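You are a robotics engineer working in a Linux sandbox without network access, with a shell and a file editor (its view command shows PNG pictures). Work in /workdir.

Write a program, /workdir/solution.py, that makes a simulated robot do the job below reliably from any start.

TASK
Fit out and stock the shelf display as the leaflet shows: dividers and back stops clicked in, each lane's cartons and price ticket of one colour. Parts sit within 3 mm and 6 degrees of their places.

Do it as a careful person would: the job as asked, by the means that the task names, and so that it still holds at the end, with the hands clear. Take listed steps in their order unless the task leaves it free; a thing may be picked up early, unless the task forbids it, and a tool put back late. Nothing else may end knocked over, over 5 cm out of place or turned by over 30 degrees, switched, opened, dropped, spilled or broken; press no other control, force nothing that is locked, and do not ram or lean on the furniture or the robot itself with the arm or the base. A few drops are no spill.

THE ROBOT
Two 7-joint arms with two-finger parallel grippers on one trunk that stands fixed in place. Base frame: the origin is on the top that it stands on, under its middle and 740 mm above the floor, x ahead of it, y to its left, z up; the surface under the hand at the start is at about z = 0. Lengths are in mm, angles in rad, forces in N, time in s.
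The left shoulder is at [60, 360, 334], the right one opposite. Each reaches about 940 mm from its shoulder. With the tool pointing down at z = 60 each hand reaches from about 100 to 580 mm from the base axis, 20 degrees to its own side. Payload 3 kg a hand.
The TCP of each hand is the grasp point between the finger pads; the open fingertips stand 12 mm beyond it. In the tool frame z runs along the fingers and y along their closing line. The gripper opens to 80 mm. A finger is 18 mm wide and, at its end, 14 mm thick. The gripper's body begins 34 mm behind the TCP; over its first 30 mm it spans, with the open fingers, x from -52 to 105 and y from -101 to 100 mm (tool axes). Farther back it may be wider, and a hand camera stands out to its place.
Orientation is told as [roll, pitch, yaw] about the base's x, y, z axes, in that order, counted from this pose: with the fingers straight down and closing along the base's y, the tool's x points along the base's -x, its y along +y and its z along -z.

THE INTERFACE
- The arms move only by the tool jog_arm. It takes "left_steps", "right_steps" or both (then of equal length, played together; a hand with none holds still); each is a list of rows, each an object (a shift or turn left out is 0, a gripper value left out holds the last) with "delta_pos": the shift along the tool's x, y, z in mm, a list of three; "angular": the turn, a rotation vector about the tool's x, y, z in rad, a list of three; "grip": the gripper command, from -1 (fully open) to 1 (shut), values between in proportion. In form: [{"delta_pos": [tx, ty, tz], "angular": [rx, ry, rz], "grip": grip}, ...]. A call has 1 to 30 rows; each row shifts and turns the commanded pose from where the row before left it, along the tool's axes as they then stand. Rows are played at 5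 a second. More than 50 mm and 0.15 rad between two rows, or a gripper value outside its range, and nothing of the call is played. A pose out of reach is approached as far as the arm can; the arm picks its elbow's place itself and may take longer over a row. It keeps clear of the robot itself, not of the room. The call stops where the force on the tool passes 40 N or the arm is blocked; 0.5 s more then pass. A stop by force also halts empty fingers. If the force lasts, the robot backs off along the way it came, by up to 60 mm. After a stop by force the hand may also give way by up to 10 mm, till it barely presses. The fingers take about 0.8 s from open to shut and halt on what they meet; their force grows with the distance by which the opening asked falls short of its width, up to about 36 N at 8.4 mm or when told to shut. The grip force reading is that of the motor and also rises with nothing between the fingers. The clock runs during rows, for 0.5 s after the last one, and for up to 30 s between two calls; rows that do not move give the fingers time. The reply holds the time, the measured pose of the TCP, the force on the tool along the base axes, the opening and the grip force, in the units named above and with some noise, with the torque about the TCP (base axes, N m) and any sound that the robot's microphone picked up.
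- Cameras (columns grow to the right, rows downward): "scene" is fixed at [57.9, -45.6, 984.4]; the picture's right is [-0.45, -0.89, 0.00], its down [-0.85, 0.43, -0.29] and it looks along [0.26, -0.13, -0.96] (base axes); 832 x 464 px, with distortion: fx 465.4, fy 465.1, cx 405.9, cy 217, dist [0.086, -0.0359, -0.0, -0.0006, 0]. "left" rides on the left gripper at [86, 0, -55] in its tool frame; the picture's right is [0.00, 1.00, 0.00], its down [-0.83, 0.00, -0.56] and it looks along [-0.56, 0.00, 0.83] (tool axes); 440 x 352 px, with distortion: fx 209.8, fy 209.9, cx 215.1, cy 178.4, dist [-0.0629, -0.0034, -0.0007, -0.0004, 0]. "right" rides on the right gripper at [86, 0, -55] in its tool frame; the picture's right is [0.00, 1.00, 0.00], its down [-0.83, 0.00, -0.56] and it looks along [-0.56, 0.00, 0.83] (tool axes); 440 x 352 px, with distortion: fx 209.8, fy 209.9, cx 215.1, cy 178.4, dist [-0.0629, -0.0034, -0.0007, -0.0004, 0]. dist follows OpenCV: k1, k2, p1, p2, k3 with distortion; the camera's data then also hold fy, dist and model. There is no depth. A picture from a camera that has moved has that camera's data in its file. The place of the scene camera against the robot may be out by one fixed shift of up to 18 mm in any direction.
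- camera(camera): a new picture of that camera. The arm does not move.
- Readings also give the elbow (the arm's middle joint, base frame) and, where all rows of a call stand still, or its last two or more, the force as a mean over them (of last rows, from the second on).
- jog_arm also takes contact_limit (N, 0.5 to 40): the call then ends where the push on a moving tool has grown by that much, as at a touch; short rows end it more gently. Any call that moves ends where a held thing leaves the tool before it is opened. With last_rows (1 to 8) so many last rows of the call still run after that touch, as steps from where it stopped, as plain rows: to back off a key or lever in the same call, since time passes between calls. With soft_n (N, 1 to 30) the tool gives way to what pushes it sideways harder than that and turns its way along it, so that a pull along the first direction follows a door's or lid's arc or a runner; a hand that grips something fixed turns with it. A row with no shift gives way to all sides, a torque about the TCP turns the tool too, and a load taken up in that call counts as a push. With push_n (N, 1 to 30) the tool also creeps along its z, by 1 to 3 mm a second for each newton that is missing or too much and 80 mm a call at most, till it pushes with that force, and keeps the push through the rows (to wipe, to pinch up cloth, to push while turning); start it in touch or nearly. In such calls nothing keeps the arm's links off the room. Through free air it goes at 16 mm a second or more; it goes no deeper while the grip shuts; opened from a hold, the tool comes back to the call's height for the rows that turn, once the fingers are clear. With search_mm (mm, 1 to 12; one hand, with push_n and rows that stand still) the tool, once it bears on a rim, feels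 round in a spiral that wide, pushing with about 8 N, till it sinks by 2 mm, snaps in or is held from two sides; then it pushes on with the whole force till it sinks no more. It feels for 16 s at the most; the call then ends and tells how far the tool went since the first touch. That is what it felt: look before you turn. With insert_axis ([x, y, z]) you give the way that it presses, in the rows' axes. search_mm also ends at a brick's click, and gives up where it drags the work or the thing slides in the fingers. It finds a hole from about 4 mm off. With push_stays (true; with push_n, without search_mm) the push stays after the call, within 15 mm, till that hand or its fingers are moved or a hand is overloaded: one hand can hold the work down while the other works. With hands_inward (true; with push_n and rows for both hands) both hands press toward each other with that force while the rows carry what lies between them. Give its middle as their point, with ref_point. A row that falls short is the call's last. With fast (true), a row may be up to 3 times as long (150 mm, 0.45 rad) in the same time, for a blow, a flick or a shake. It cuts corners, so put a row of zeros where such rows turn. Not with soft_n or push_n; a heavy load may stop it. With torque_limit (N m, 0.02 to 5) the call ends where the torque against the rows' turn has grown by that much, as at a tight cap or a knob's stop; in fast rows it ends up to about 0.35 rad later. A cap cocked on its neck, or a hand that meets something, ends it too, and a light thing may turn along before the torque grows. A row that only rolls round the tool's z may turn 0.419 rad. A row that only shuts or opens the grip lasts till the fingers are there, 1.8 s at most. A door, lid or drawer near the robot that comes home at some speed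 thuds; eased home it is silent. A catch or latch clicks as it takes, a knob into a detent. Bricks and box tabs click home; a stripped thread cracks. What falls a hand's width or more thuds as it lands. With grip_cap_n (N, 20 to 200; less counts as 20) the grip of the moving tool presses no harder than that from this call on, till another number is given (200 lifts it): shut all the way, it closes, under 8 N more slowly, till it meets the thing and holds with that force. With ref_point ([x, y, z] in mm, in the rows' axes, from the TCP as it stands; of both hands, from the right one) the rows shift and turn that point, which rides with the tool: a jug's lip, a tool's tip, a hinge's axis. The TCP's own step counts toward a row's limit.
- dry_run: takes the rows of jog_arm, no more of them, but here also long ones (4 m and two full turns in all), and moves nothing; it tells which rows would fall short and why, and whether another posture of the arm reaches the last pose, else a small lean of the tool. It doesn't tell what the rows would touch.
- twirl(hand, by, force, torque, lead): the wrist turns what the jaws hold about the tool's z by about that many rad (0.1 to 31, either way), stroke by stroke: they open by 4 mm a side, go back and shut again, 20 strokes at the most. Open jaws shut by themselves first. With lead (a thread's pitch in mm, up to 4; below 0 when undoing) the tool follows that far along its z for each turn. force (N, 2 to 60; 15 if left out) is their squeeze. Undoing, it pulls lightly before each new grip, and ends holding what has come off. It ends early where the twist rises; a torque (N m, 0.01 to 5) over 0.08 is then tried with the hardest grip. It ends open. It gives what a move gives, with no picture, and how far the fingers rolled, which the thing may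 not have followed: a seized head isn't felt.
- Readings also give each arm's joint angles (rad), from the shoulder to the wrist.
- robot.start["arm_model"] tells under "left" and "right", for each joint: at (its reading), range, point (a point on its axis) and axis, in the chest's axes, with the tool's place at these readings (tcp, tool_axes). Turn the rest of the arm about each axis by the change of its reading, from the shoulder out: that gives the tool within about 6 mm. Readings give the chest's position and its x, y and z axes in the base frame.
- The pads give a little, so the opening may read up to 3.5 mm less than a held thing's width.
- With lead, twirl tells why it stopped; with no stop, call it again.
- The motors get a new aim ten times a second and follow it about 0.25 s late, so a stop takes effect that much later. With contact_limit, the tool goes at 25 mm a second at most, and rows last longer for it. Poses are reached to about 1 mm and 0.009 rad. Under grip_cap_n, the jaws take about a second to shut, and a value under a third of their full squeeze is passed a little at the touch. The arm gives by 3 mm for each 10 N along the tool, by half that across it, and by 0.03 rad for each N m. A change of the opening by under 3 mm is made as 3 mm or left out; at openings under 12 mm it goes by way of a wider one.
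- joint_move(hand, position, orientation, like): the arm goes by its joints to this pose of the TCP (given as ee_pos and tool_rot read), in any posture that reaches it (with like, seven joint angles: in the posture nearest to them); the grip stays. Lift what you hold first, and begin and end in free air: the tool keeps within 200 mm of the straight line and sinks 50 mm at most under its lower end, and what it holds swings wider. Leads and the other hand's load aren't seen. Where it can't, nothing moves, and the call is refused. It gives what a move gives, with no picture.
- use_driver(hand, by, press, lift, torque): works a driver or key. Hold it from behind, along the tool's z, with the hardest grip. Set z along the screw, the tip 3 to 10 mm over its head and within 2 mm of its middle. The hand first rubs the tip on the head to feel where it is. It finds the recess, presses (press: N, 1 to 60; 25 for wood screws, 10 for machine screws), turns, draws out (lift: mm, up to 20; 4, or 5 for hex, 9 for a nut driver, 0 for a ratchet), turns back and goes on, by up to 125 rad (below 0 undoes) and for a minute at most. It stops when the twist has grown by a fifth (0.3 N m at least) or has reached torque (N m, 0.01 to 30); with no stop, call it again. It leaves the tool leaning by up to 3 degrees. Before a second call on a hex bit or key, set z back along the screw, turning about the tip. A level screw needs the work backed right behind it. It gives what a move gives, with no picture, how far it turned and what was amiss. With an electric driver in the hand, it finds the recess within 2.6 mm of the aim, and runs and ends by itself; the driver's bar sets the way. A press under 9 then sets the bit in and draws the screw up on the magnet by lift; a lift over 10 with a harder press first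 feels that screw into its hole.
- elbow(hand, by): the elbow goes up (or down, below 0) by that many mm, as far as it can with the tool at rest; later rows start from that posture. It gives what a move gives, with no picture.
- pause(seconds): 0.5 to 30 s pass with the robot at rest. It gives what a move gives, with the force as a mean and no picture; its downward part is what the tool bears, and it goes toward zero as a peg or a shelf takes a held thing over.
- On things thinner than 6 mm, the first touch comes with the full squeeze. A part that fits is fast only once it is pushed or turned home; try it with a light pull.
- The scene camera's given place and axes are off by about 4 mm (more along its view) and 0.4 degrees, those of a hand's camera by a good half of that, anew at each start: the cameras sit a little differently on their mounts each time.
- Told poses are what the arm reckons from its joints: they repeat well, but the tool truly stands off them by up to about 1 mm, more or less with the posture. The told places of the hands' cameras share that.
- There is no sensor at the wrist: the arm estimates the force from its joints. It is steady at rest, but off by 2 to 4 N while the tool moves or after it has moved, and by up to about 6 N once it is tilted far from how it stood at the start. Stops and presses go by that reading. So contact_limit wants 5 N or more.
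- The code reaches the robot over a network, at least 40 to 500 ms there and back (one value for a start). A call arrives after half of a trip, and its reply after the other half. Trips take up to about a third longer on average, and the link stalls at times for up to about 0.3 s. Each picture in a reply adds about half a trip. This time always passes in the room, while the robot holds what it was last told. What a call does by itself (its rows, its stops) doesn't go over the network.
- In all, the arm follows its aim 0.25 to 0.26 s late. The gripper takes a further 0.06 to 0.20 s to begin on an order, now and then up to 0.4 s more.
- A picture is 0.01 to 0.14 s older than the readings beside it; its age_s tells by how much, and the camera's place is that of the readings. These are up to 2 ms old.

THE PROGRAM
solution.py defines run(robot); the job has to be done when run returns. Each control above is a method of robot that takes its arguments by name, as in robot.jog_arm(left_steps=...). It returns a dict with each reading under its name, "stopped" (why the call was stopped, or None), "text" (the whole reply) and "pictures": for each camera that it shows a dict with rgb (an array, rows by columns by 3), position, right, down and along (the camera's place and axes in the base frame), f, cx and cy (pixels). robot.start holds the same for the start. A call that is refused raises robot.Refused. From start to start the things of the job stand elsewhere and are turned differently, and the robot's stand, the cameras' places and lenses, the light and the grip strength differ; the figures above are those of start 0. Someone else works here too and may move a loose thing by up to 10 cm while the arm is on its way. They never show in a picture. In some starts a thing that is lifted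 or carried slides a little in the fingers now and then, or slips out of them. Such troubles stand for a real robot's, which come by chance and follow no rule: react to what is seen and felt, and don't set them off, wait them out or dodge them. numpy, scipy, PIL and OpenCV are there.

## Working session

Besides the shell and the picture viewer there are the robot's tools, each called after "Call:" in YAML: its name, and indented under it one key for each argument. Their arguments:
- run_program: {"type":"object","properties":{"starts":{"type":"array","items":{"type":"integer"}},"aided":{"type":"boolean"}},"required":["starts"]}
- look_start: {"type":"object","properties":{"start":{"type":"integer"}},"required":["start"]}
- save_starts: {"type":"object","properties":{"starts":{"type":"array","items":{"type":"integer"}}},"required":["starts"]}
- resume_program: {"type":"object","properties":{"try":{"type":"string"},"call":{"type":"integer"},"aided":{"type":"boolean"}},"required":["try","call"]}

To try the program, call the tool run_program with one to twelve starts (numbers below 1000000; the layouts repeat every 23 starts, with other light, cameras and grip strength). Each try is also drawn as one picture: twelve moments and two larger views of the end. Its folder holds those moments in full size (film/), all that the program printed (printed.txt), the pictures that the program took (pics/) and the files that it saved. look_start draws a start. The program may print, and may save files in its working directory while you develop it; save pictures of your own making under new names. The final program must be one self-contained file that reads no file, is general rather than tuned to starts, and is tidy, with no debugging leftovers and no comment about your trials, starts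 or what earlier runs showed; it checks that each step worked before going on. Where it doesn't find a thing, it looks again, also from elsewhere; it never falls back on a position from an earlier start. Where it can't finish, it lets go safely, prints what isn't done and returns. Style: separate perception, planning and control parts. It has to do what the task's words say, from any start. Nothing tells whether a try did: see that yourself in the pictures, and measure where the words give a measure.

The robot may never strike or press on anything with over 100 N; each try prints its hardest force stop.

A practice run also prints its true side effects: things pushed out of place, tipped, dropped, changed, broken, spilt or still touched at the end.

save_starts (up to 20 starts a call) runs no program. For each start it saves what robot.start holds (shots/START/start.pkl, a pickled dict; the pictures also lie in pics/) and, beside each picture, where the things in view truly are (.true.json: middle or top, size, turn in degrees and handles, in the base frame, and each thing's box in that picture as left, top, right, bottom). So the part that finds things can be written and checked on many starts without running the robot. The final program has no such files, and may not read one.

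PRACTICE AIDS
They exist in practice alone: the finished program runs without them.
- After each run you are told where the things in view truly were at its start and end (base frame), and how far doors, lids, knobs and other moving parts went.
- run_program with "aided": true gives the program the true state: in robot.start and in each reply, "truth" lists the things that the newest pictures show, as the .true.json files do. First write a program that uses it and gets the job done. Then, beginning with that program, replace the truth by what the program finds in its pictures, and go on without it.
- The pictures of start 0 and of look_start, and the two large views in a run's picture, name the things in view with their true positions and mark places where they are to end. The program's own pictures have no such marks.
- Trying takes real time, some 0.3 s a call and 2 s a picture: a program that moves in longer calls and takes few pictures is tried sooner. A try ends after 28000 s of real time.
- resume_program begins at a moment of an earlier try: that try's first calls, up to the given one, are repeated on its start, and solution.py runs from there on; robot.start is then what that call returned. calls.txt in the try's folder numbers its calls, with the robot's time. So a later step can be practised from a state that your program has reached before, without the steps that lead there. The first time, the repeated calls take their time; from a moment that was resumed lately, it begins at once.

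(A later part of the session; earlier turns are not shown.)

```bash
cd /workdir && cat dev/load.py dev/probe2.py dev/geo.py dev/view.py
```

```text
import glob,pickle,sys,time,json
_src=''.join(open(f).read() for f in sorted(glob.glob('/workdir/src/*.py')))
open('/tmp/_all.py','w').write(_src)
exec(compile(_src,'/tmp/_all.py','exec'))
np.set_printoptions(precision=2,suppress=True,linewidth=170)
def shots(run): return pickle.load(open(glob.glob(f'/workdir/runs/{run:03d}_*/shots.pkl')[0],'rb'))
def start(s): return pickle.load(open(f'/workdir/shots/{s}/start.pkl','rb'))
def toolof(rd,h): return pose(rd[h+'_ee_pos'],Rotation.from_euler('xyz',rd[h+'_tool_rot']).as_matrix()@TOOL_DOWN)
def save(ims,cols,name='/tmp/v.png'):
    ims=list(ims)
    H=max(i.shape[0] for i in ims);W=max(i.shape[1] for i in ims)
    ims=[np.pad(i,((0,H-i.shape[0]),(0,W-i.shape[1]),(0,0))) for i in ims]
    while len(ims)%cols: ims.append(np.zeros_like(ims[0]))
    cv2.imwrite(name,np.vstack([np.hstack(ims[i:i+cols]) for i in range(0,len(ims),cols)])[:,:,::-1])
def draw(v,trs,sc=3,crop=None,gain=1.4):
    im=cv2.resize((np.clip(v.rgb/255*gain,0,1)**.8*255).astype(np.uint8),None,fx=sc,fy=sc,interpolation=cv2.INTER_CUBIC)
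    for t in trs:
        for p,m in zip(t.pixel,t.matched()):
            cv2.circle(im,tuple(np.round(((p+.5)*sc-.5)*16).astype(int)),16,(0,255,0) if m>.4 else (255,0,0),-1,cv2.LINE_AA,4)
    if crop: im=im[int(crop[2]*sc):int(crop[3]*sc),int(crop[0]*sc):int(crop[1]*sc)]
    return np.ascontiguousarray(im[::-1,::-1]) if v.hand else im

import pickle,time
np.set_printoptions(precision=3,suppress=True,linewidth=170)
CAM_P=np.array([86.,0,-55]); CAM_A=unit([-0.562,0,0.827])
def rpy(R): return Rotation.from_matrix(R@TOOL_DOWN).as_euler('xyz')
class P:
    def __init__(s,robot,wall):
        s.r=robot; s.last=robot.start; s.shots=[]; s.rng=np.random.default_rng(0); s.aim={h:s.tool(h) for h in HANDS}
        B=[Boxes.spanning((-90,900,-1500,1500,-100,0),(745,900,-1500,1500,0,1500),(-600,900,wall-200,wall-5,0,1500),(520,740,wall+380,wall+860,0,120),(600,740,wall+380,wall+860,0,230),(200,740,wall+1010,wall+1700,0,70),(420,740,wall+1000,wall+1700,0,240))]
        s.things=[]
        for t in robot.start['truth']:
            T=flat_pose(*t['centre'][:2],np.radians(t['yaw']),t['centre'][2]); b=Boxes([0,0,0],np.array(t['size'])/2).at(T); s.things.append((t['name'],T))
            if t['name']=='lane divider': b=Boxes.spanning((-4,100,-70,70,-25,25)).at(T)
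            if t['name']=='front fence': b=Boxes.spanning((-25,25,-2,100,-19,40)).at(T)
            B.append(b)
        s.room=Boxes.joined(B)
    def q(s,h): return np.array(s.last[h+'_joint angles'])
    def tool(s,h): return pose(s.last[h+'_ee_pos'],Rotation.from_euler('xyz',s.last[h+'_tool_rot']).as_matrix()@TOOL_DOWN)
    def space(s,h): return Space(h,s.room,s.q(other_hand(h)))
    def err(s,h,T): 
        M=s.tool(h); return np.concatenate([M[:3,3]-T[:3,3],1000*rotvec_of(M[:3,:3]@T[:3,:3].T)]).round(1)
    def hop(s,h,q):
        T=tool_pose(h,q)
        try: s.last=s.r.joint_move(hand=h,position=T[:3,3].tolist(),orientation=rpy(T[:3,:3]).tolist(),like=q.tolist())
        except s.r.Refused as e: print('  REFUSED',e,q); return False
        s.aim[h]=T
        if s.last['stopped']: print('STOP',s.last['stopped']); raise SystemExit
        if np.abs(s.q(h)-q).max()>.03: print('  dq',s.q(h)-q)
        return True
    def toq(s,h,q,margin=25):
        w=s.space(h).way(s.q(h),q,s.rng,margin)
        if not w: print('no way'); return False
        for g in w:
            a=s.q(h); n=int(np.ceil(np.linalg.norm((g-a)*JOINT_SWEEP)/600))
            for k in range(1,n+1):
                if not s.hop(h,a+(g-a)*k/n): return False
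        return True
    def to(s,h,T,margin=8):
        Q,c=s.space(h).rated_postures([T],margin=margin)
        if not len(Q): print('no posture',h,T[:3,3]); return False
        return s.toq(h,Q[np.argmin(c+.1*np.abs(Q-s.q(h)).sum(1))])
    def jog(s,h,T,step=20.,extra=[],**k):
        A=s.aim[h]; d,a=apart(A,T); n=max(1,int(np.ceil(max(d/step,a/.12)))); rows=[]
        for i in range(n):
            D=inverse(between(A,T,i/n))@between(A,T,(i+1)/n); rows.append({'delta_pos':D[:3,3].tolist(),'angular':rotvec_of(D[:3,:3]).tolist()})
        s.last=s.r.jog_arm(**{h+'_steps':rows+extra},**k); s.aim[h]=T
        if s.last['stopped']: print('STOP',s.last['stopped']); s.aim[h]=s.tool(h)
    def grip(s,h,gap,**k):
        s.last=s.r.jog_arm(**{h+'_steps':[{'grip':1-gap/40}]},**k); print(h,'grip',gap,s.last[h+'_finger_gap'],s.last[h+'_gripper_force'])
    def shot(s,c,tag=''):
        r=s.r.camera(camera=c); d=dict(r['pictures'][c]); d['tag']=tag; d['cam']=c; d['truth']=r.get('truth')
        d['read']={k:v for k,v in s.last.items() if k not in('pictures','truth')}; s.shots.append(d); return d
    def view(s,target,dist,yaw,tilt,tag,hands=HANDS):
        R=rot_z(yaw)@rot_y(0.597-tilt)@TOOL_DOWN; T=pose(np.array(target,float)-dist*(R@CAM_A)-R@CAM_P,R)
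        for h in hands:
            if s.to(h,T): s.shot(h,tag); return True
    def save(s,name='shots.pkl'): pickle.dump(s.shots,open(name,'wb'))
exec(open('/workdir/dev/load.py').read())
G=dict(t=5,pitch=66,dy=-0.5,dL=70.4,dw=3.9,dlen=14,dh=10,w=2.2,wo=2.4,by=51.5,bw=18.4,bf=17.5,bh=6,fy=-64,fw=22.4,ft=1.9,fh=10,ty=-88,tw=24.4,tt=1.9,th=7,hy=86,hw=100.5,ht=2.4,hh=22,c=2,W=113,D=98)
def model(g):
    g=type('g',(),g); L=[]; B=[]; tags=[]
    def wall(a,b,n,h,tag,outer=True,inner=True,ext=(0,0)):
        a=np.array([*a,g.t]);b=np.array([*b,g.t]);n=np.array([*n,0.]);d=unit(b-a); k=round(np.linalg.norm(b-a)/2.5)
        def add(*args,**kw):
            e=Edges.line(*args,step=np.linalg.norm(np.array(args[1])-args[0])/N(tag,len(L),k),**kw); L.append(e); tags.extend([tag]*len(e))
        if inner: add(a,b,-n,-Z,'dark')
        if outer: add(a+n*g.w,b+n*g.w,n,-Z,'dark'); add(a+n*g.wo+Z*h,b+n*g.wo+Z*h,Z*.8-n*.6,n,'dark')
        lo=np.minimum(a-d*ext[0]*g.w,b+d*ext[1]*g.w+n*g.w);hi=np.maximum(a-d*ext[0]*g.w,b+d*ext[1]*g.w+n*g.w)
        p=np.array([a-d*ext[0]*g.w,b+d*ext[1]*g.w+n*g.w]); B.append((p[:,0].min(),p[:,0].max(),p[:,1].min(),p[:,1].max(),g.t,g.t+h-.7))
    for x in np.array([-1.5,-.5,.5,1.5])*g.pitch:
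        for s in (-1,1):
            y0,y1=g.dy+s*g.dL,g.dy+s*(g.dL-g.dlen)
            for u in (-1,1): wall((x+u*g.dw,y0),(x+u*g.dw,y1),(u,0),g.dh,'div',outer=s>0 or u*x>90,ext=(1,0))
            wall((x-g.dw,y0),(x+g.dw,y0),(0,s),g.dh,'div')
            for u in (-1,1):
                e=Edges.line((x+u*g.dw,y1,g.t),(x+u*(g.dw+g.w),y1,g.t),(0,-s,0),-Z,'dark'); L.append(e); tags.append('div')
    def slot(x,y,w,t,h,tag,ends=True):
        for s in (-1,1):
            wall((x-w,y+s*t),(x+w,y+s*t),(0,s),h,tag)
            wall((x+s*w,y-t),(x+s*w,y+t),(s,0),h,tag,outer=ends,ext=(1,1))
    for x in np.array([-1,0,1])*g.pitch:
        for u in (-1,1):
            wall((x+u*g.bw,g.by),(x+u*g.bw,g.bf),(u,0),g.bh,'stop',ext=(1,0))
            L.append(Edges.line((x+u*g.bw,g.bf,g.t),(x+u*(g.bw+g.w),g.bf,g.t),-Y,-Z,'dark')); tags.append('stop')
        wall((x-g.bw,g.by),(x+g.bw,g.by),(0,1),g.bh,'stop')
        slot(x,g.fy,g.fw,g.ft,g.fh,'fence',False); slot(x,g.ty,g.tw,g.tt,g.th,'ticket')
    slot(0,g.hy,g.hw,g.ht,g.hh,'header')
    for s in (-1,1):
        for e in (Edges.line((-g.W,s*g.D,g.t),(g.W,s*g.D,g.t),Z,s*Y,'grey',step=g.W/30),Edges.line((s*g.W,-g.D,g.t),(s*g.W,g.D,g.t),Z,s*X,'grey',step=g.D/30)): L.append(e); tags.extend(['plate']*len(e))
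    return Edges.joined(L),Boxes.spanning(*B),np.array(tags)
_N={}
def N(tag,i,k): return _N.setdefault(i,max(k,1))
def gripper(op):
    o=op/2; return Boxes.spanning(*[(-10,10,s*o,s*(o+16),-6,12) for s in(-1,1)],*[(-11,11,s*(o+7),s*(o+27),-34,-5) for s in(-1,1)],(-25,25,-104,104,-110,-34))
if __name__=='__main__':
    sets=[(6,range(22),flat_pose(305,-40,-np.pi/2)),(8,range(4),flat_pose(209,-35,np.radians(163))),(9,range(4),flat_pose(305,-140,-np.pi/2)),(5,(2,3),flat_pose(256,-172,np.radians(-176)))]
    V=[];mount=[np.eye(4) for _ in sets];base=[s[2] for s in sets]
    for k,(r,idx,T) in enumerate(sets):
        S=shots(r)
        for i in idx:
            if r==6 and i in(16,17): continue
            v=View(S[i],S[i]['cam']); v.tool=toolof(S[i]['read'],S[i]['cam']); v.hidden=gripper(80).at(v.tool); v.k=k; v.own=np.eye(4); v.acc=np.zeros(6); V.append(v)
    keys=list(G)
    for it,spread in enumerate((5,4,3,2.5,2,2,1.5,1.5,1.2,1,1,1,1,1,1,1)):
        E,B,tags=model(G); dE=[(model({**G,k:G[k]+.01})[0].point-E.point)/.01 for k in keys]
        nG=len(keys); n=nG+9*len(sets)+6*len(V); H=np.zeros((n,n)); b=np.zeros(n); res=[]
        for j,v in enumerate(V):
            v.camera=v.told@mount[v.k]@v.own; T=base[v.k]; tr=Traces(v,E.at(T),B.at(T),8); v.tr=tr
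            off,st=tr.nearest(spread); w=robust_weights(off,st,spread)/.3**2/20; J=np.zeros((len(tr),n)); s=tr.sensitivity(T[:3,3])
            if it>2:
                for a in range(nG): J[:,a]=(s[:,:3]*(dE[a][tr.index]@T[:3,:3].T)).sum(1)
            o=nG+9*v.k; J[:,o:o+3]=s[:,[0,1,5]]; c=-tr.sensitivity(v.eye); R=v.camera[:3,:3]; c=np.hstack([c[:,:3]@R,c[:,3:]@R]); J[:,o+3:o+9]=c
            o=nG+9*len(sets)+6*j; J[:,o:o+6]=c; H+=J.T@(J*w[:,None]); b+=J.T@(w*off); res.append(np.stack([off,st],1)); 
            P=1/np.array([.4]*3+[.0015]*3)**2; H[o:o+6,o:o+6]+=np.diag(P); b[o:o+6]-=P*v.acc
        H[np.arange(nG),np.arange(nG)]+=1; 
        for k in ('W','D'): H[keys.index(k),keys.index(k)]+=1e6
        d=np.linalg.solve(H+1e-6*np.eye(n),b)
        for a,k in enumerate(keys): G[k]+=d[a]
        for k in range(len(sets)):
            o=nG+9*k; base[k]=moved(base[k],np.array([d[o],d[o+1],0,0,0,d[o+2]])); mount[k]=mount[k]@pose(d[o+3:o+6],rot_of(d[o+6:o+9]))
        for j,v in enumerate(V):
            o=nG+9*len(sets)+6*j; v.acc+=d[o:o+6]; v.own=pose(v.acc[:3],rot_of(v.acc[3:]))
        r=np.vstack(res); good=(r[:,1]>.4)&(np.abs(r[:,0])<1.5); print(it,good.mean().round(2),r[good,0].std().round(3))
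    print({k:round(float(x),2) for k,x in G.items()})
    for k in range(len(sets)): print(sets[k][0],base[k][:3,3],np.degrees(yaw_of(base[k])).round(2),'mount',mount[k][:3,3],np.degrees(rotvec_of(mount[k][:3,:3])))
    print('own',np.std([v.acc for v in V],0)*[1,1,1,1000,1000,1000])
    pickle.dump((G,mount,base,[(v.k,v.camera) for v in V]),open('/workdir/dev/geo.pkl','wb'))
    save([draw(V[i],[V[i].tr],3,(70,370,60,290),2) for i in (4,5,10,17)],2)
import pickle,numpy as np,cv2,sys
def mont(ims,cols,scale=2,rot=True,out='/tmp/v.png',gain=1.0):
    o=[]
    for im in ims:
        if rot: im=im[::-1,::-1]
        im=np.clip(im.astype(float)*gain,0,255).astype(np.uint8)
        o.append(cv2.resize(im,None,fx=scale,fy=scale,interpolation=cv2.INTER_CUBIC))
    while len(o)%cols: o.append(np.zeros_like(o[0]))
    m=np.vstack([np.hstack(o[i:i+cols]) for i in range(0,len(o),cols)])
    cv2.imwrite(out,m[:,:,::-1])
if __name__=='__main__':
    S=pickle.load(open(sys.argv[1],'rb'))
    idx=eval(sys.argv[2]); cols=int(sys.argv[3]); sc=float(sys.argv[4]); gain=float(sys.argv[5]) if len(sys.argv)>5 else 1
    mont([S[i]['rgb'] for i in idx],cols,sc,out=sys.argv[6] if len(sys.argv)>6 else '/tmp/v.png',gain=gain)
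```

View /workdir/start0/pics/000_scene.png

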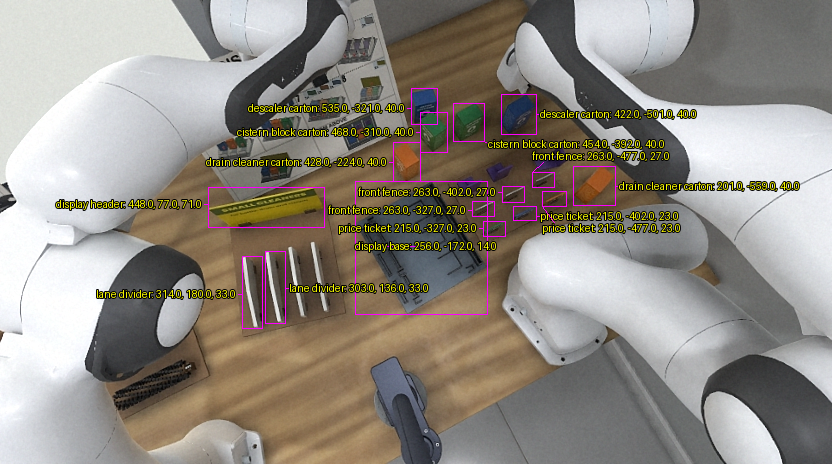

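```bash
cd /workdir && cat dev/expA.py dev/expB.py; cat dev/cam.py; cat > /tmp/a.py <<'E'
exec(open('/workdir/dev/load.py').read())
for r in (4,5,6,7,8,9):
    S=shots(r); print(r,[(i,s['cam'][0],s['tag']) for i,s in enumerate(S)])
E
python3 /tmp/a.py; cat shots/0/pics/000_scene.true.json | head -c 2500
```

```text
def run(robot):
    b=P(robot,-980); h='right'; t0=time.time()
    b.to('left',pose((300,400,400),TOOL_DOWN))
    T=pose((450,-420,300),TOOL_DOWN); Q,c=b.space(h).rated_postures([T])
    for q in (Q[0],Q[len(Q)//2]):
        print('like',q); b.toq(h,q); print(' got',b.q(h),'err',b.err(h,T),b.last['t'])
        for d in ([0,0,-40],[0,0,-40],[0,0,0],[0,0,80]):
            b.jog(h,shifted(b.aim[h],d)); print(' jog',d,b.q(h),b.err(h,b.aim[h]),b.last[h+'_force'])
        for i in range(4):
            b.jog(h,b.aim[h]@inverse(b.tool(h))@T); print(' corr',b.err(h,T),b.last[h+'_force'])
        b.last=robot.pause(seconds=1); print(' pause',b.err(h,T),b.last[h+'_force'])
    print('real',time.time()-t0,b.last['t'])
    for r,yaw in ((220,0),(190,np.pi/2),(160,0),(160,np.pi),(135,np.pi)):
        T=pose((60+r,-360,160),rot_z(yaw)@TOOL_DOWN); T2=shifted(T,[0,0,-90]); sp=b.space(h)
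        Q,c=sp.rated_postures([T,T2],margin=0); print('r',r,'yaw',yaw,len(Q),c[:1])
        if not len(Q): continue
        print(' like',Q[0],sp.clearance(Q[0]),'end',follow(h,Q[0],T2)[0],sp.clearance(follow(h,Q[0],T2)[0]))
        if not b.toq(h,Q[0],12): continue
        print(' dry',robot.dry_run(right_steps=[{'delta_pos':[0,0,30]}]*3)['text'])
        for d in ([0,0,-45],[0,0,-45],[0,0,90]):
            b.jog(h,shifted(b.aim[h],d),10); print(' jog',d,b.q(h),b.err(h,b.aim[h]),b.last[h+'_force'],sp.clearance(b.q(h)))
    print('real',time.time()-t0,b.last['t'])
def run(robot):
    b=P(robot,-680); t0=time.time(); pi=np.pi
    try:
        b.to('left',pose((150,700,450),rot_z(1.3)@TOOL_DOWN))
        F=[T for n,T in b.things if n=='front fence']; F.sort(key=lambda T:T[1,3]); tray=F[1]; ty=yaw_of(tray)+pi/2
        D=[T for n,T in b.things if n=='lane divider']; D.sort(key=lambda T:-T[1,3]); rack=D[0]; ry=yaw_of(rack)+pi/2
        B=[T for n,T in b.things if n=='display base'][0]
        L=('left',); R=('right',)
        for yaw in (0,-pi/2,pi/2,pi): b.view(B[:3,3]*[1,1,0],230,yaw,0.3,'base',R)
        for loc,d,yaw,t in (((69,0,0),230,0,0),((138,0,0),170,pi/2,1.0),((69,0,0),200,pi/2,0.5),((69,-40,0),190,0,0.8),((100,30,0),180,0.7,0.8),((69,60,0),330,0,0.3),((69,150,20),230,0,0.8),((69,150,20),260,pi/2,0.5),((138,0,0),170,-pi/2,-0.6),((138,-50,0),150,pi/2,0.1)):
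            b.view(apply(rack,loc),d,ry+yaw,t,'rack',R)
        for loc,d,yaw,t in (((0,0,0),220,0,0),((0,50,0),170,0,0.),((0,50,0),170,-pi/2,0.6),((0,-48,0),160,0,0.9),((0,-48,0),160,-.6,0.9),((0,-48,0),160,pi,-0.6),((0,0,0),190,pi,0.7),((0,0,0),190,0,-0.5),((-75,0,0),140,0,0),((-75,-24,0),140,-pi/2,0.4),((-75,60,0),140,-pi/2,1.),((-75,60,0),140,pi/2,-.7),((0,-24,0),140,pi,0.5),((0,-48,0),150,pi,0.)):
            b.view(apply(tray,loc),d,ty+yaw,t,'tray',R)
        for g in (80,50,20,7):
            b.grip('right',g); b.shot('right','fingers'); 
        print('real',time.time()-t0,b.last['t'])
    finally: b.save()
import numpy as np,cv2,pickle
class Cam:
    def __init__(s,d):
        s.p=np.array(d['position'],float); M=np.array([d['right'],d['down'],d['along']],float)
        U,_,V=np.linalg.svd(M); s.M=U@V
        s.fx=d['f'];s.fy=d.get('fy',d['f']);s.cx=d['cx'];s.cy=d['cy'];s.k=np.array(d['dist'],float);s.rgb=d['rgb']
    def proj(s,P):
        c=(np.asarray(P,float)-s.p)@s.M.T; z=np.maximum(c[...,2],1e-3); x=c[...,0]/z;y=c[...,1]/z;r=np.minimum(x*x+y*y,2.6);k=s.k
        g=1+k[0]*r+k[1]*r*r+k[4]*r**3
        return np.stack([s.fx*(x*g+2*k[2]*x*y+k[3]*(r+2*x*x))+s.cx,s.fy*(y*g+k[2]*(r+2*y*y)+2*k[3]*x*y)+s.cy],-1)
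    def ray(s,uv):
        uv=np.asarray(uv,float);K=np.array([[s.fx,0,s.cx],[0,s.fy,s.cy],[0,0,1]])
        n=cv2.undistortPointsIter(uv.reshape(-1,1,2),K,s.k,None,None,(3,30,1e-8)).reshape(uv.shape)
        d=np.concatenate([n,np.ones(n.shape[:-1]+(1,))],-1)@s.M; return d/np.linalg.norm(d,axis=-1,keepdims=True)
    def hit(s,uv,z):
        d=s.ray(uv); return s.p+d*((z-s.p[2])/d[...,2:3])
    def sample(s,P):
        uv=s.proj(P).astype(np.float32); return cv2.remap(s.rgb,uv[...,0],uv[...,1],cv2.INTER_CUBIC)
def ortho(c,o,ex,ey,xr,yr,sc,grid=10,gain=1.6):
    xs=np.arange(xr[0],xr[1],1/sc);ys=np.arange(yr[1],yr[0],-1/sc);X,Y=np.meshgrid(xs,ys)
    im=c.sample(np.array(o)+X[...,None]*np.array(ex)+Y[...,None]*np.array(ey))
    im=(np.clip(im/255*gain,0,1)**.75*255).astype(np.uint8); ov=im.copy()
    if grid:
        for x in range(int(np.ceil(xr[0]/grid))*grid,int(xr[1]),grid):
            u=int(round((x-xr[0])*sc));cv2.line(ov,(u,0),(u,im.shape[0]),(255,0,0),1);cv2.putText(im,str(x),(u-8,10),0,.35,(255,255,0),1)
        for y in range(int(np.ceil(yr[0]/grid))*grid,int(yr[1]),grid):
            v=int(round((yr[1]-y)*sc));cv2.line(ov,(0,v),(im.shape[1],v),(255,0,0),1);cv2.putText(im,str(y),(0,v+3),0,.35,(255,255,0),1)
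        im=(im*.75+ov*.25).astype(np.uint8)
    return im
4 [(0, 'l', 'leaf')]
5 [(0, 'l', 'leaf'), (1, 's', ''), (2, 'r', 'base'), (3, 'r', 'base'), (4, 'r', 'tray'), (5, 'r', 'tray'), (6, 'l', 'rack'), (7, 'l', 'rack')]
6 [(0, 'l', 'base'), (1, 'l', 'base'), (2, 'l', 'base'), (3, 'l', 'base'), (4, 'l', 'base'), (5, 'l', 'base'), (6, 'l', 'base'), (7, 'l', 'base'), (8, 'l', 'base'), (9, 'l', 'base'), (10, 'l', 'basec'), (11, 'l', 'basec'), (12, 'l', 'basec'), (13, 'l', 'basec'), (14, 'l', 'basec'), (15, 'l', 'basec'), (16, 'l', 'basec'), (17, 'l', 'basec'), (18, 'l', 'basec'), (19, 'l', 'basec'), (20, 'l', 'basec'), (21, 'l', 'basec')]
{"time_s": 0.0, "things": [{"name": "display base", "centre": [256.0, -172.0, 14.0], "size": [226.0, 196.0, 27.0], "yaw": -176.0, "tilt": 0, "foot_top_z": [0.0, 27.0], "box": [355, 181, 487, 314]}, {"name": "front fence", "centre": [263.0, -327.0, 27.0], "size": [44.0, 3.0, 38.0], "yaw": -90.0, "tilt": 0, "foot_top_z": [8.0, 46.0], "box": [472, 201, 494, 216]}, {"name": "price ticket", "centre": [215.0, -402.0, 23.0], "size": [48.0, 3.0, 30.0], "yaw": -90.0, "tilt": 0, "foot_top_z": [8.0, 38.0], "box": [513, 206, 536, 220]}, {"name": "descaler carton", "centre": [422.0, -501.0, 40.0], "size": [50.0, 34.0, 80.0], "yaw": 96.0, "tilt": 0, "foot_top_z": [0.0, 80.0], "box": [501, 94, 536, 134]}, {"name": "descaler carton", "centre": [535.0, -321.0, 40.0], "size": [50.0, 34.0, 80.0], "yaw": -102.0, "tilt": 0, "foot_top_z": [0.0, 80.0], "box": [411, 88, 437, 124]}, {"name": "front fence", "centre": [263.0, -402.0, 27.0], "size": [44.0, 3.0, 38.0], "yaw": -90.0, "tilt": 0, "foot_top_z": [8.0, 46.0], "box": [502, 186, 524, 202]}, {"name": "price ticket", "centre": [215.0, -477.0, 23.0], "size": [48.0, 3.0, 30.0], "yaw": -90.0, "tilt": 0, "foot_top_z":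 [8.0, 38.0], "box": [542, 191, 566, 206]}, {"name": "drain cleaner carton", "centre": [428.0, -224.0, 40.0], "size": [50.0, 34.0, 80.0], "yaw": 7.0, "tilt": 0, "foot_top_z": [0.0, 80.0], "box": [393, 142, 420, 181]}, {"name": "drain cleaner carton", "centre": [201.0, -559.0, 40.0], "size": [50.0, 34.0, 80.0], "yaw": -70.0, "tilt": 0, "foot_top_z": [0.0, 80.0], "box": [573, 166, 615, 205]}, {"name": "front fence", "centre": [263.0, -477.0, 27.0], "size": [44.0, 3.0, 38.0], "yaw": -90.0, "tilt": 0, "foot_top_z": [8.0, 46.0], "box": [532, 172, 554, 187]}, {"name": "price ticket", "centre": [215.0, -327.0, 23.0], "size": [48.0, 3.0, 30.0], "yaw": -90.0, "tilt": 0, "foot_top_z": [8.0, 38.0], "box": [483, 221, 505, 236]}, {"name": "cistern block carton", "centre": [454.0, -392.0, 40.0], "size": [50.0, 34.0, 80.0], "yaw": -86.0, "tilt": 0, "foot_top_z": [0.0, 80.0], "box": [453, 103, 484, 141]}, {"name": "cistern block carton", "centre": [468.0, -310.0, 40.0], "size": [50.0, 34.0, 80.0], "yaw": -168.0, "tilt": 0, "foot_top_z": [0.0, 80.0], "box": [420, 112, 447, 152]}, {"name": "display header", "centre": [448.0, 77.0, 71.0], "size": [200.0, 4.0, 125.0], "yaw": -104.0, "tilt": 0, "foot_top_z": [8.0, 133.0], "box": [208, 187, 324, 227]}, {"name": "lane divider", "centre": [314.0, 180.0, 33.0], "size": [7.0, 140.0, 50.0], "yawTraceback (most recent call last):
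  File "/tmp/a.py", line 3, in <module>
    S=shots(r); print(r,[(i,s['cam'][0],s['tag']) for i,s in enumerate(S)])
  File "<string>", line 6, in shots
IndexError: list index out of range
```

```bash
cd /workdir && ls runs/*; cat > /tmp/a.py <<'E'
exec(open('/workdir/dev/load.py').read())
for r in (8,9):
    S=shots(r); print(r,[(i,s['cam'][0],s['tag']) for i,s in enumerate(S)])
E
python3 /tmp/a.py; cat runs/007*/printed.txt | head -50
```

```text
runs/002_start1:
pics

runs/004_start0:
calls.txt
film
film.png
pics
printed.txt
shots.pkl
solution.py

runs/005_start0:
calls.txt
film
film.png
pics
printed.txt
shots.pkl
solution.py

runs/006_start22:
calls.txt
film
film.png
pics
printed.txt
shots.pkl
solution.py

runs/007_start20:
calls.txt
film
film.png
pics
printed.txt
solution.py

runs/008_start16:
calls.txt
film
film.png
pics
printed.txt
shots.pkl
solution.py

runs/009_start6:
calls.txt
film
film.png
pics
printed.txt
shots.pkl
solution.py
8 [(0, 'l', 'base'), (1, 'l', 'base'), (2, 'l', 'base'), (3, 'l', 'base'), (4, 'l', 'tray'), (5, 'l', 'tray'), (6, 'l', 'tray'), (7, 'r', 'hand'), (8, 'r', 'hand'), (9, 'r', 'hand'), (10, 'l', 'fingers'), (11, 'l', 'fingers'), (12, 'l', 'fingers'), (13, 'l', 'fingers')]
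9 [(0, 'r', 'base'), (1, 'r', 'base'), (2, 'r', 'base'), (3, 'r', 'base'), (4, 'r', 'rack'), (5, 'r', 'rack'), (6, 'r', 'rack'), (7, 'r', 'rack'), (8, 'r', 'rack'), (9, 'r', 'rack'), (10, 'r', 'rack'), (11, 'r', 'rack'), (12, 'r', 'tray'), (13, 'r', 'tray'), (14, 'r', 'tray'), (15, 'r', 'tray'), (16, 'r', 'fingers'), (17, 'r', 'fingers'), (18, 'r', 'fingers'), (19, 'r', 'fingers')]
  dq [ 0.053 -0.001 -0.057  0.003  0.008 -0.003 -0.007]
like [-0.056 -0.433 -0.094  2.601 -0.048  0.972 -0.114]
 got [-0.059 -0.431 -0.087  2.599 -0.047  0.974 -0.113] err [ 0.6  0.7  0.2 -2.   2.   0. ] 11.2
 jog [0, 0, -40] [-0.059 -0.368 -0.094  2.658 -0.045  0.852 -0.119] [-0.5  0.1  0.1 -0.   2.   0. ] [0.1, 0.4, -1.9]
 jog [0, 0, -40] [-0.058 -0.284 -0.099  2.702 -0.042  0.724 -0.122] [-0.1  0.  -0.2 -0.   2.   0. ] [-0.3, 1.7, -0.4]
 jog [0, 0, 0] [-0.058 -0.286 -0.099  2.702 -0.042  0.724 -0.122] [-0.2 -0.1  0.1 -0.  -0.   0. ] [-0.1, 1.6, -0.2]
 jog [0, 0, 80] [-0.061 -0.433 -0.089  2.601 -0.045  0.972 -0.115] [-0.2  0.2  0.  -0.  -0.   0. ] [-0.7, 1.2, -1.8]
 corr [-0.1 -0.1  0.   0.   0.   0. ] [-0.8, 1.3, -1.5]
 corr [-0.1 -0.1  0.   0.   0.   0. ] [-1.0, 1.1, -1.6]
 corr [-0.1 -0.1  0.   0.   0.   0. ] [-0.9, 1.1, -1.5]
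 corr [-0.1 -0.1  0.   0.   0.   0. ] [-1.0, 1.1, -1.5]
 pause [-0.1 -0.1  0.   0.   0.   0. ] [-0.8, 1.1, -1.4]
like [-1.174 -0.742  0.946  2.56   0.64   1.16  -0.667]
 got [-1.176 -0.745  0.946  2.562  0.648  1.161 -0.672] err [ 0.1  0.1  0.2  2.  -4.   0. ] 23.8
 jog [0, 0, -40] [-1.187 -0.677  1.019  2.616  0.674  1.033 -0.67 ] [ 0.5  0.   0.2  2.  -4.   0. ] [0.2, 1.1, -3.3]
 jog [0, 0, -40] [-1.239 -0.606  1.131  2.66   0.716  0.906 -0.681] [ 0.   0.4 -0.2  2.  -4.   0. ] [-1.6, 0.8, -3.0]
 jog [0, 0, 0] [-1.237 -0.606  1.129  2.66   0.717  0.906 -0.681] [ 0.   0.5  0.1  2.  -4.   0. ] [-1.5, 0.7, -2.8]
 jog [0, 0, 80] [-1.164 -0.738  0.937  2.564  0.639  1.154 -0.665] [-0.4 -0.1  0.   2.  -5.   0. ] [1.8, 1.4, -1.5]
 corr [-0.2 -0.3 -0.1 -5.   2.   0. ] [2.3, 1.8, -2.2]
 corr [ 0.8  0.7 -0.2  0.   9.   0. ] [1.5, 1.7, -1.4]
 corr [-0.2  0.  -0.5  2.  -5.   0. ] [1.0, 0.5, -2.2]
 corr [-0.1 -0.1  0.9  2.  -3.   0. ] [1.0, 0.0, -1.5]
 pause [-0.1 -0.1  0.8  2.  -3.   0. ] [1.0, -0.1, -1.5]
real 17.331928968429565 32.9
r 220 yaw 0 0 []
r 190 yaw 1.5707963267948966 0 []
r 160 yaw 0 0 []
r 160 yaw 3.141592653589793 0 []
r 135 yaw 3.141592653589793 0 []
real 17.33999991416931 32.9
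```

```bash
cd /workdir && python3 dev/view.py runs/009_start6/shots.pkl "[0,1,4,5,6,7,9,10,12,13,14,15]" 4 1.1 1.3 && python3 dev/view.py runs/008_start16/shots.pkl "[0,1,2,3,4,5,6,7,8,10,11,13]" 4 1.1 1.3 /tmp/v2.png
```

```text
(no output)
```

View /tmp/v.png

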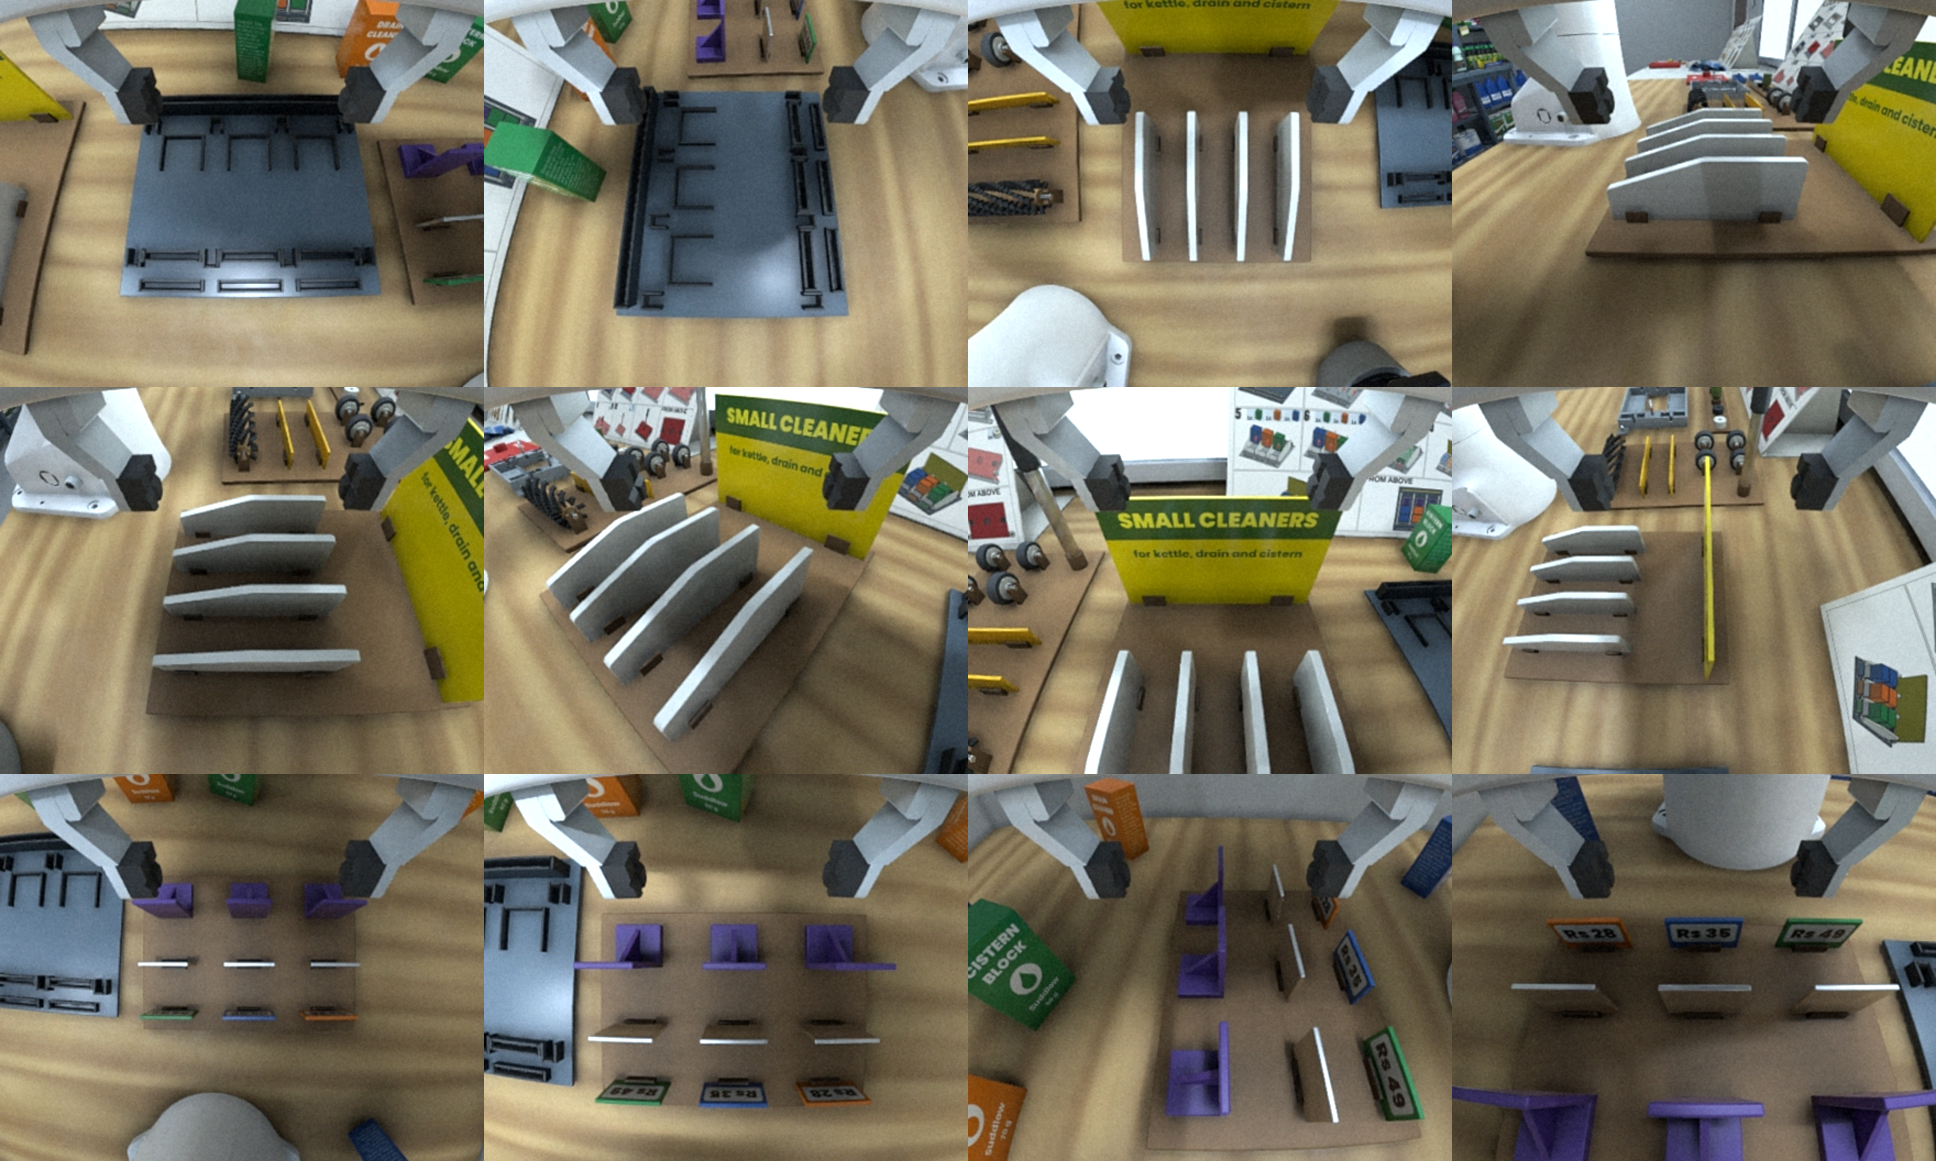

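View /tmp/v2.png

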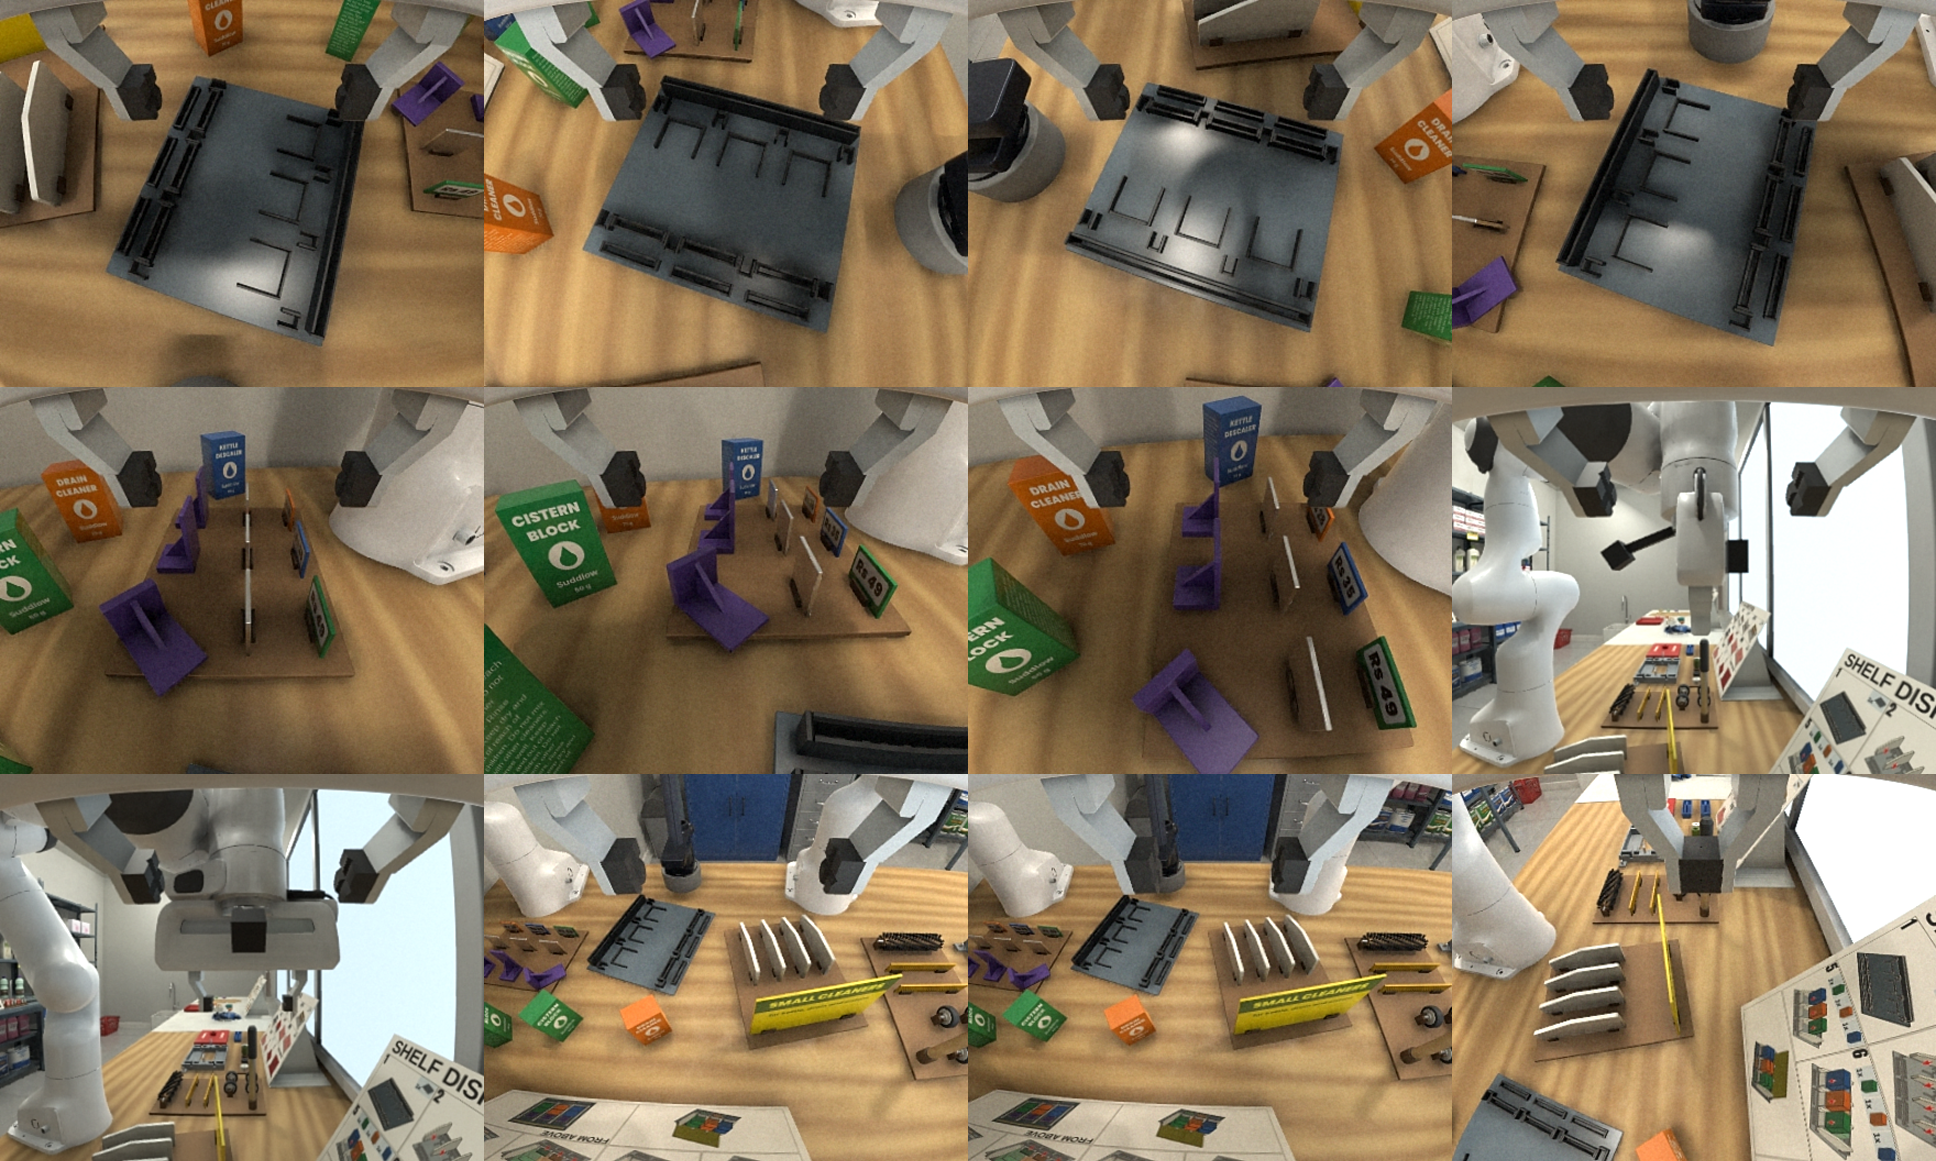

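```bash
cd /workdir && python3 dev/view.py runs/005_start0/shots.pkl "[0]" 1 3 1.1
```

```text
(no output)
```

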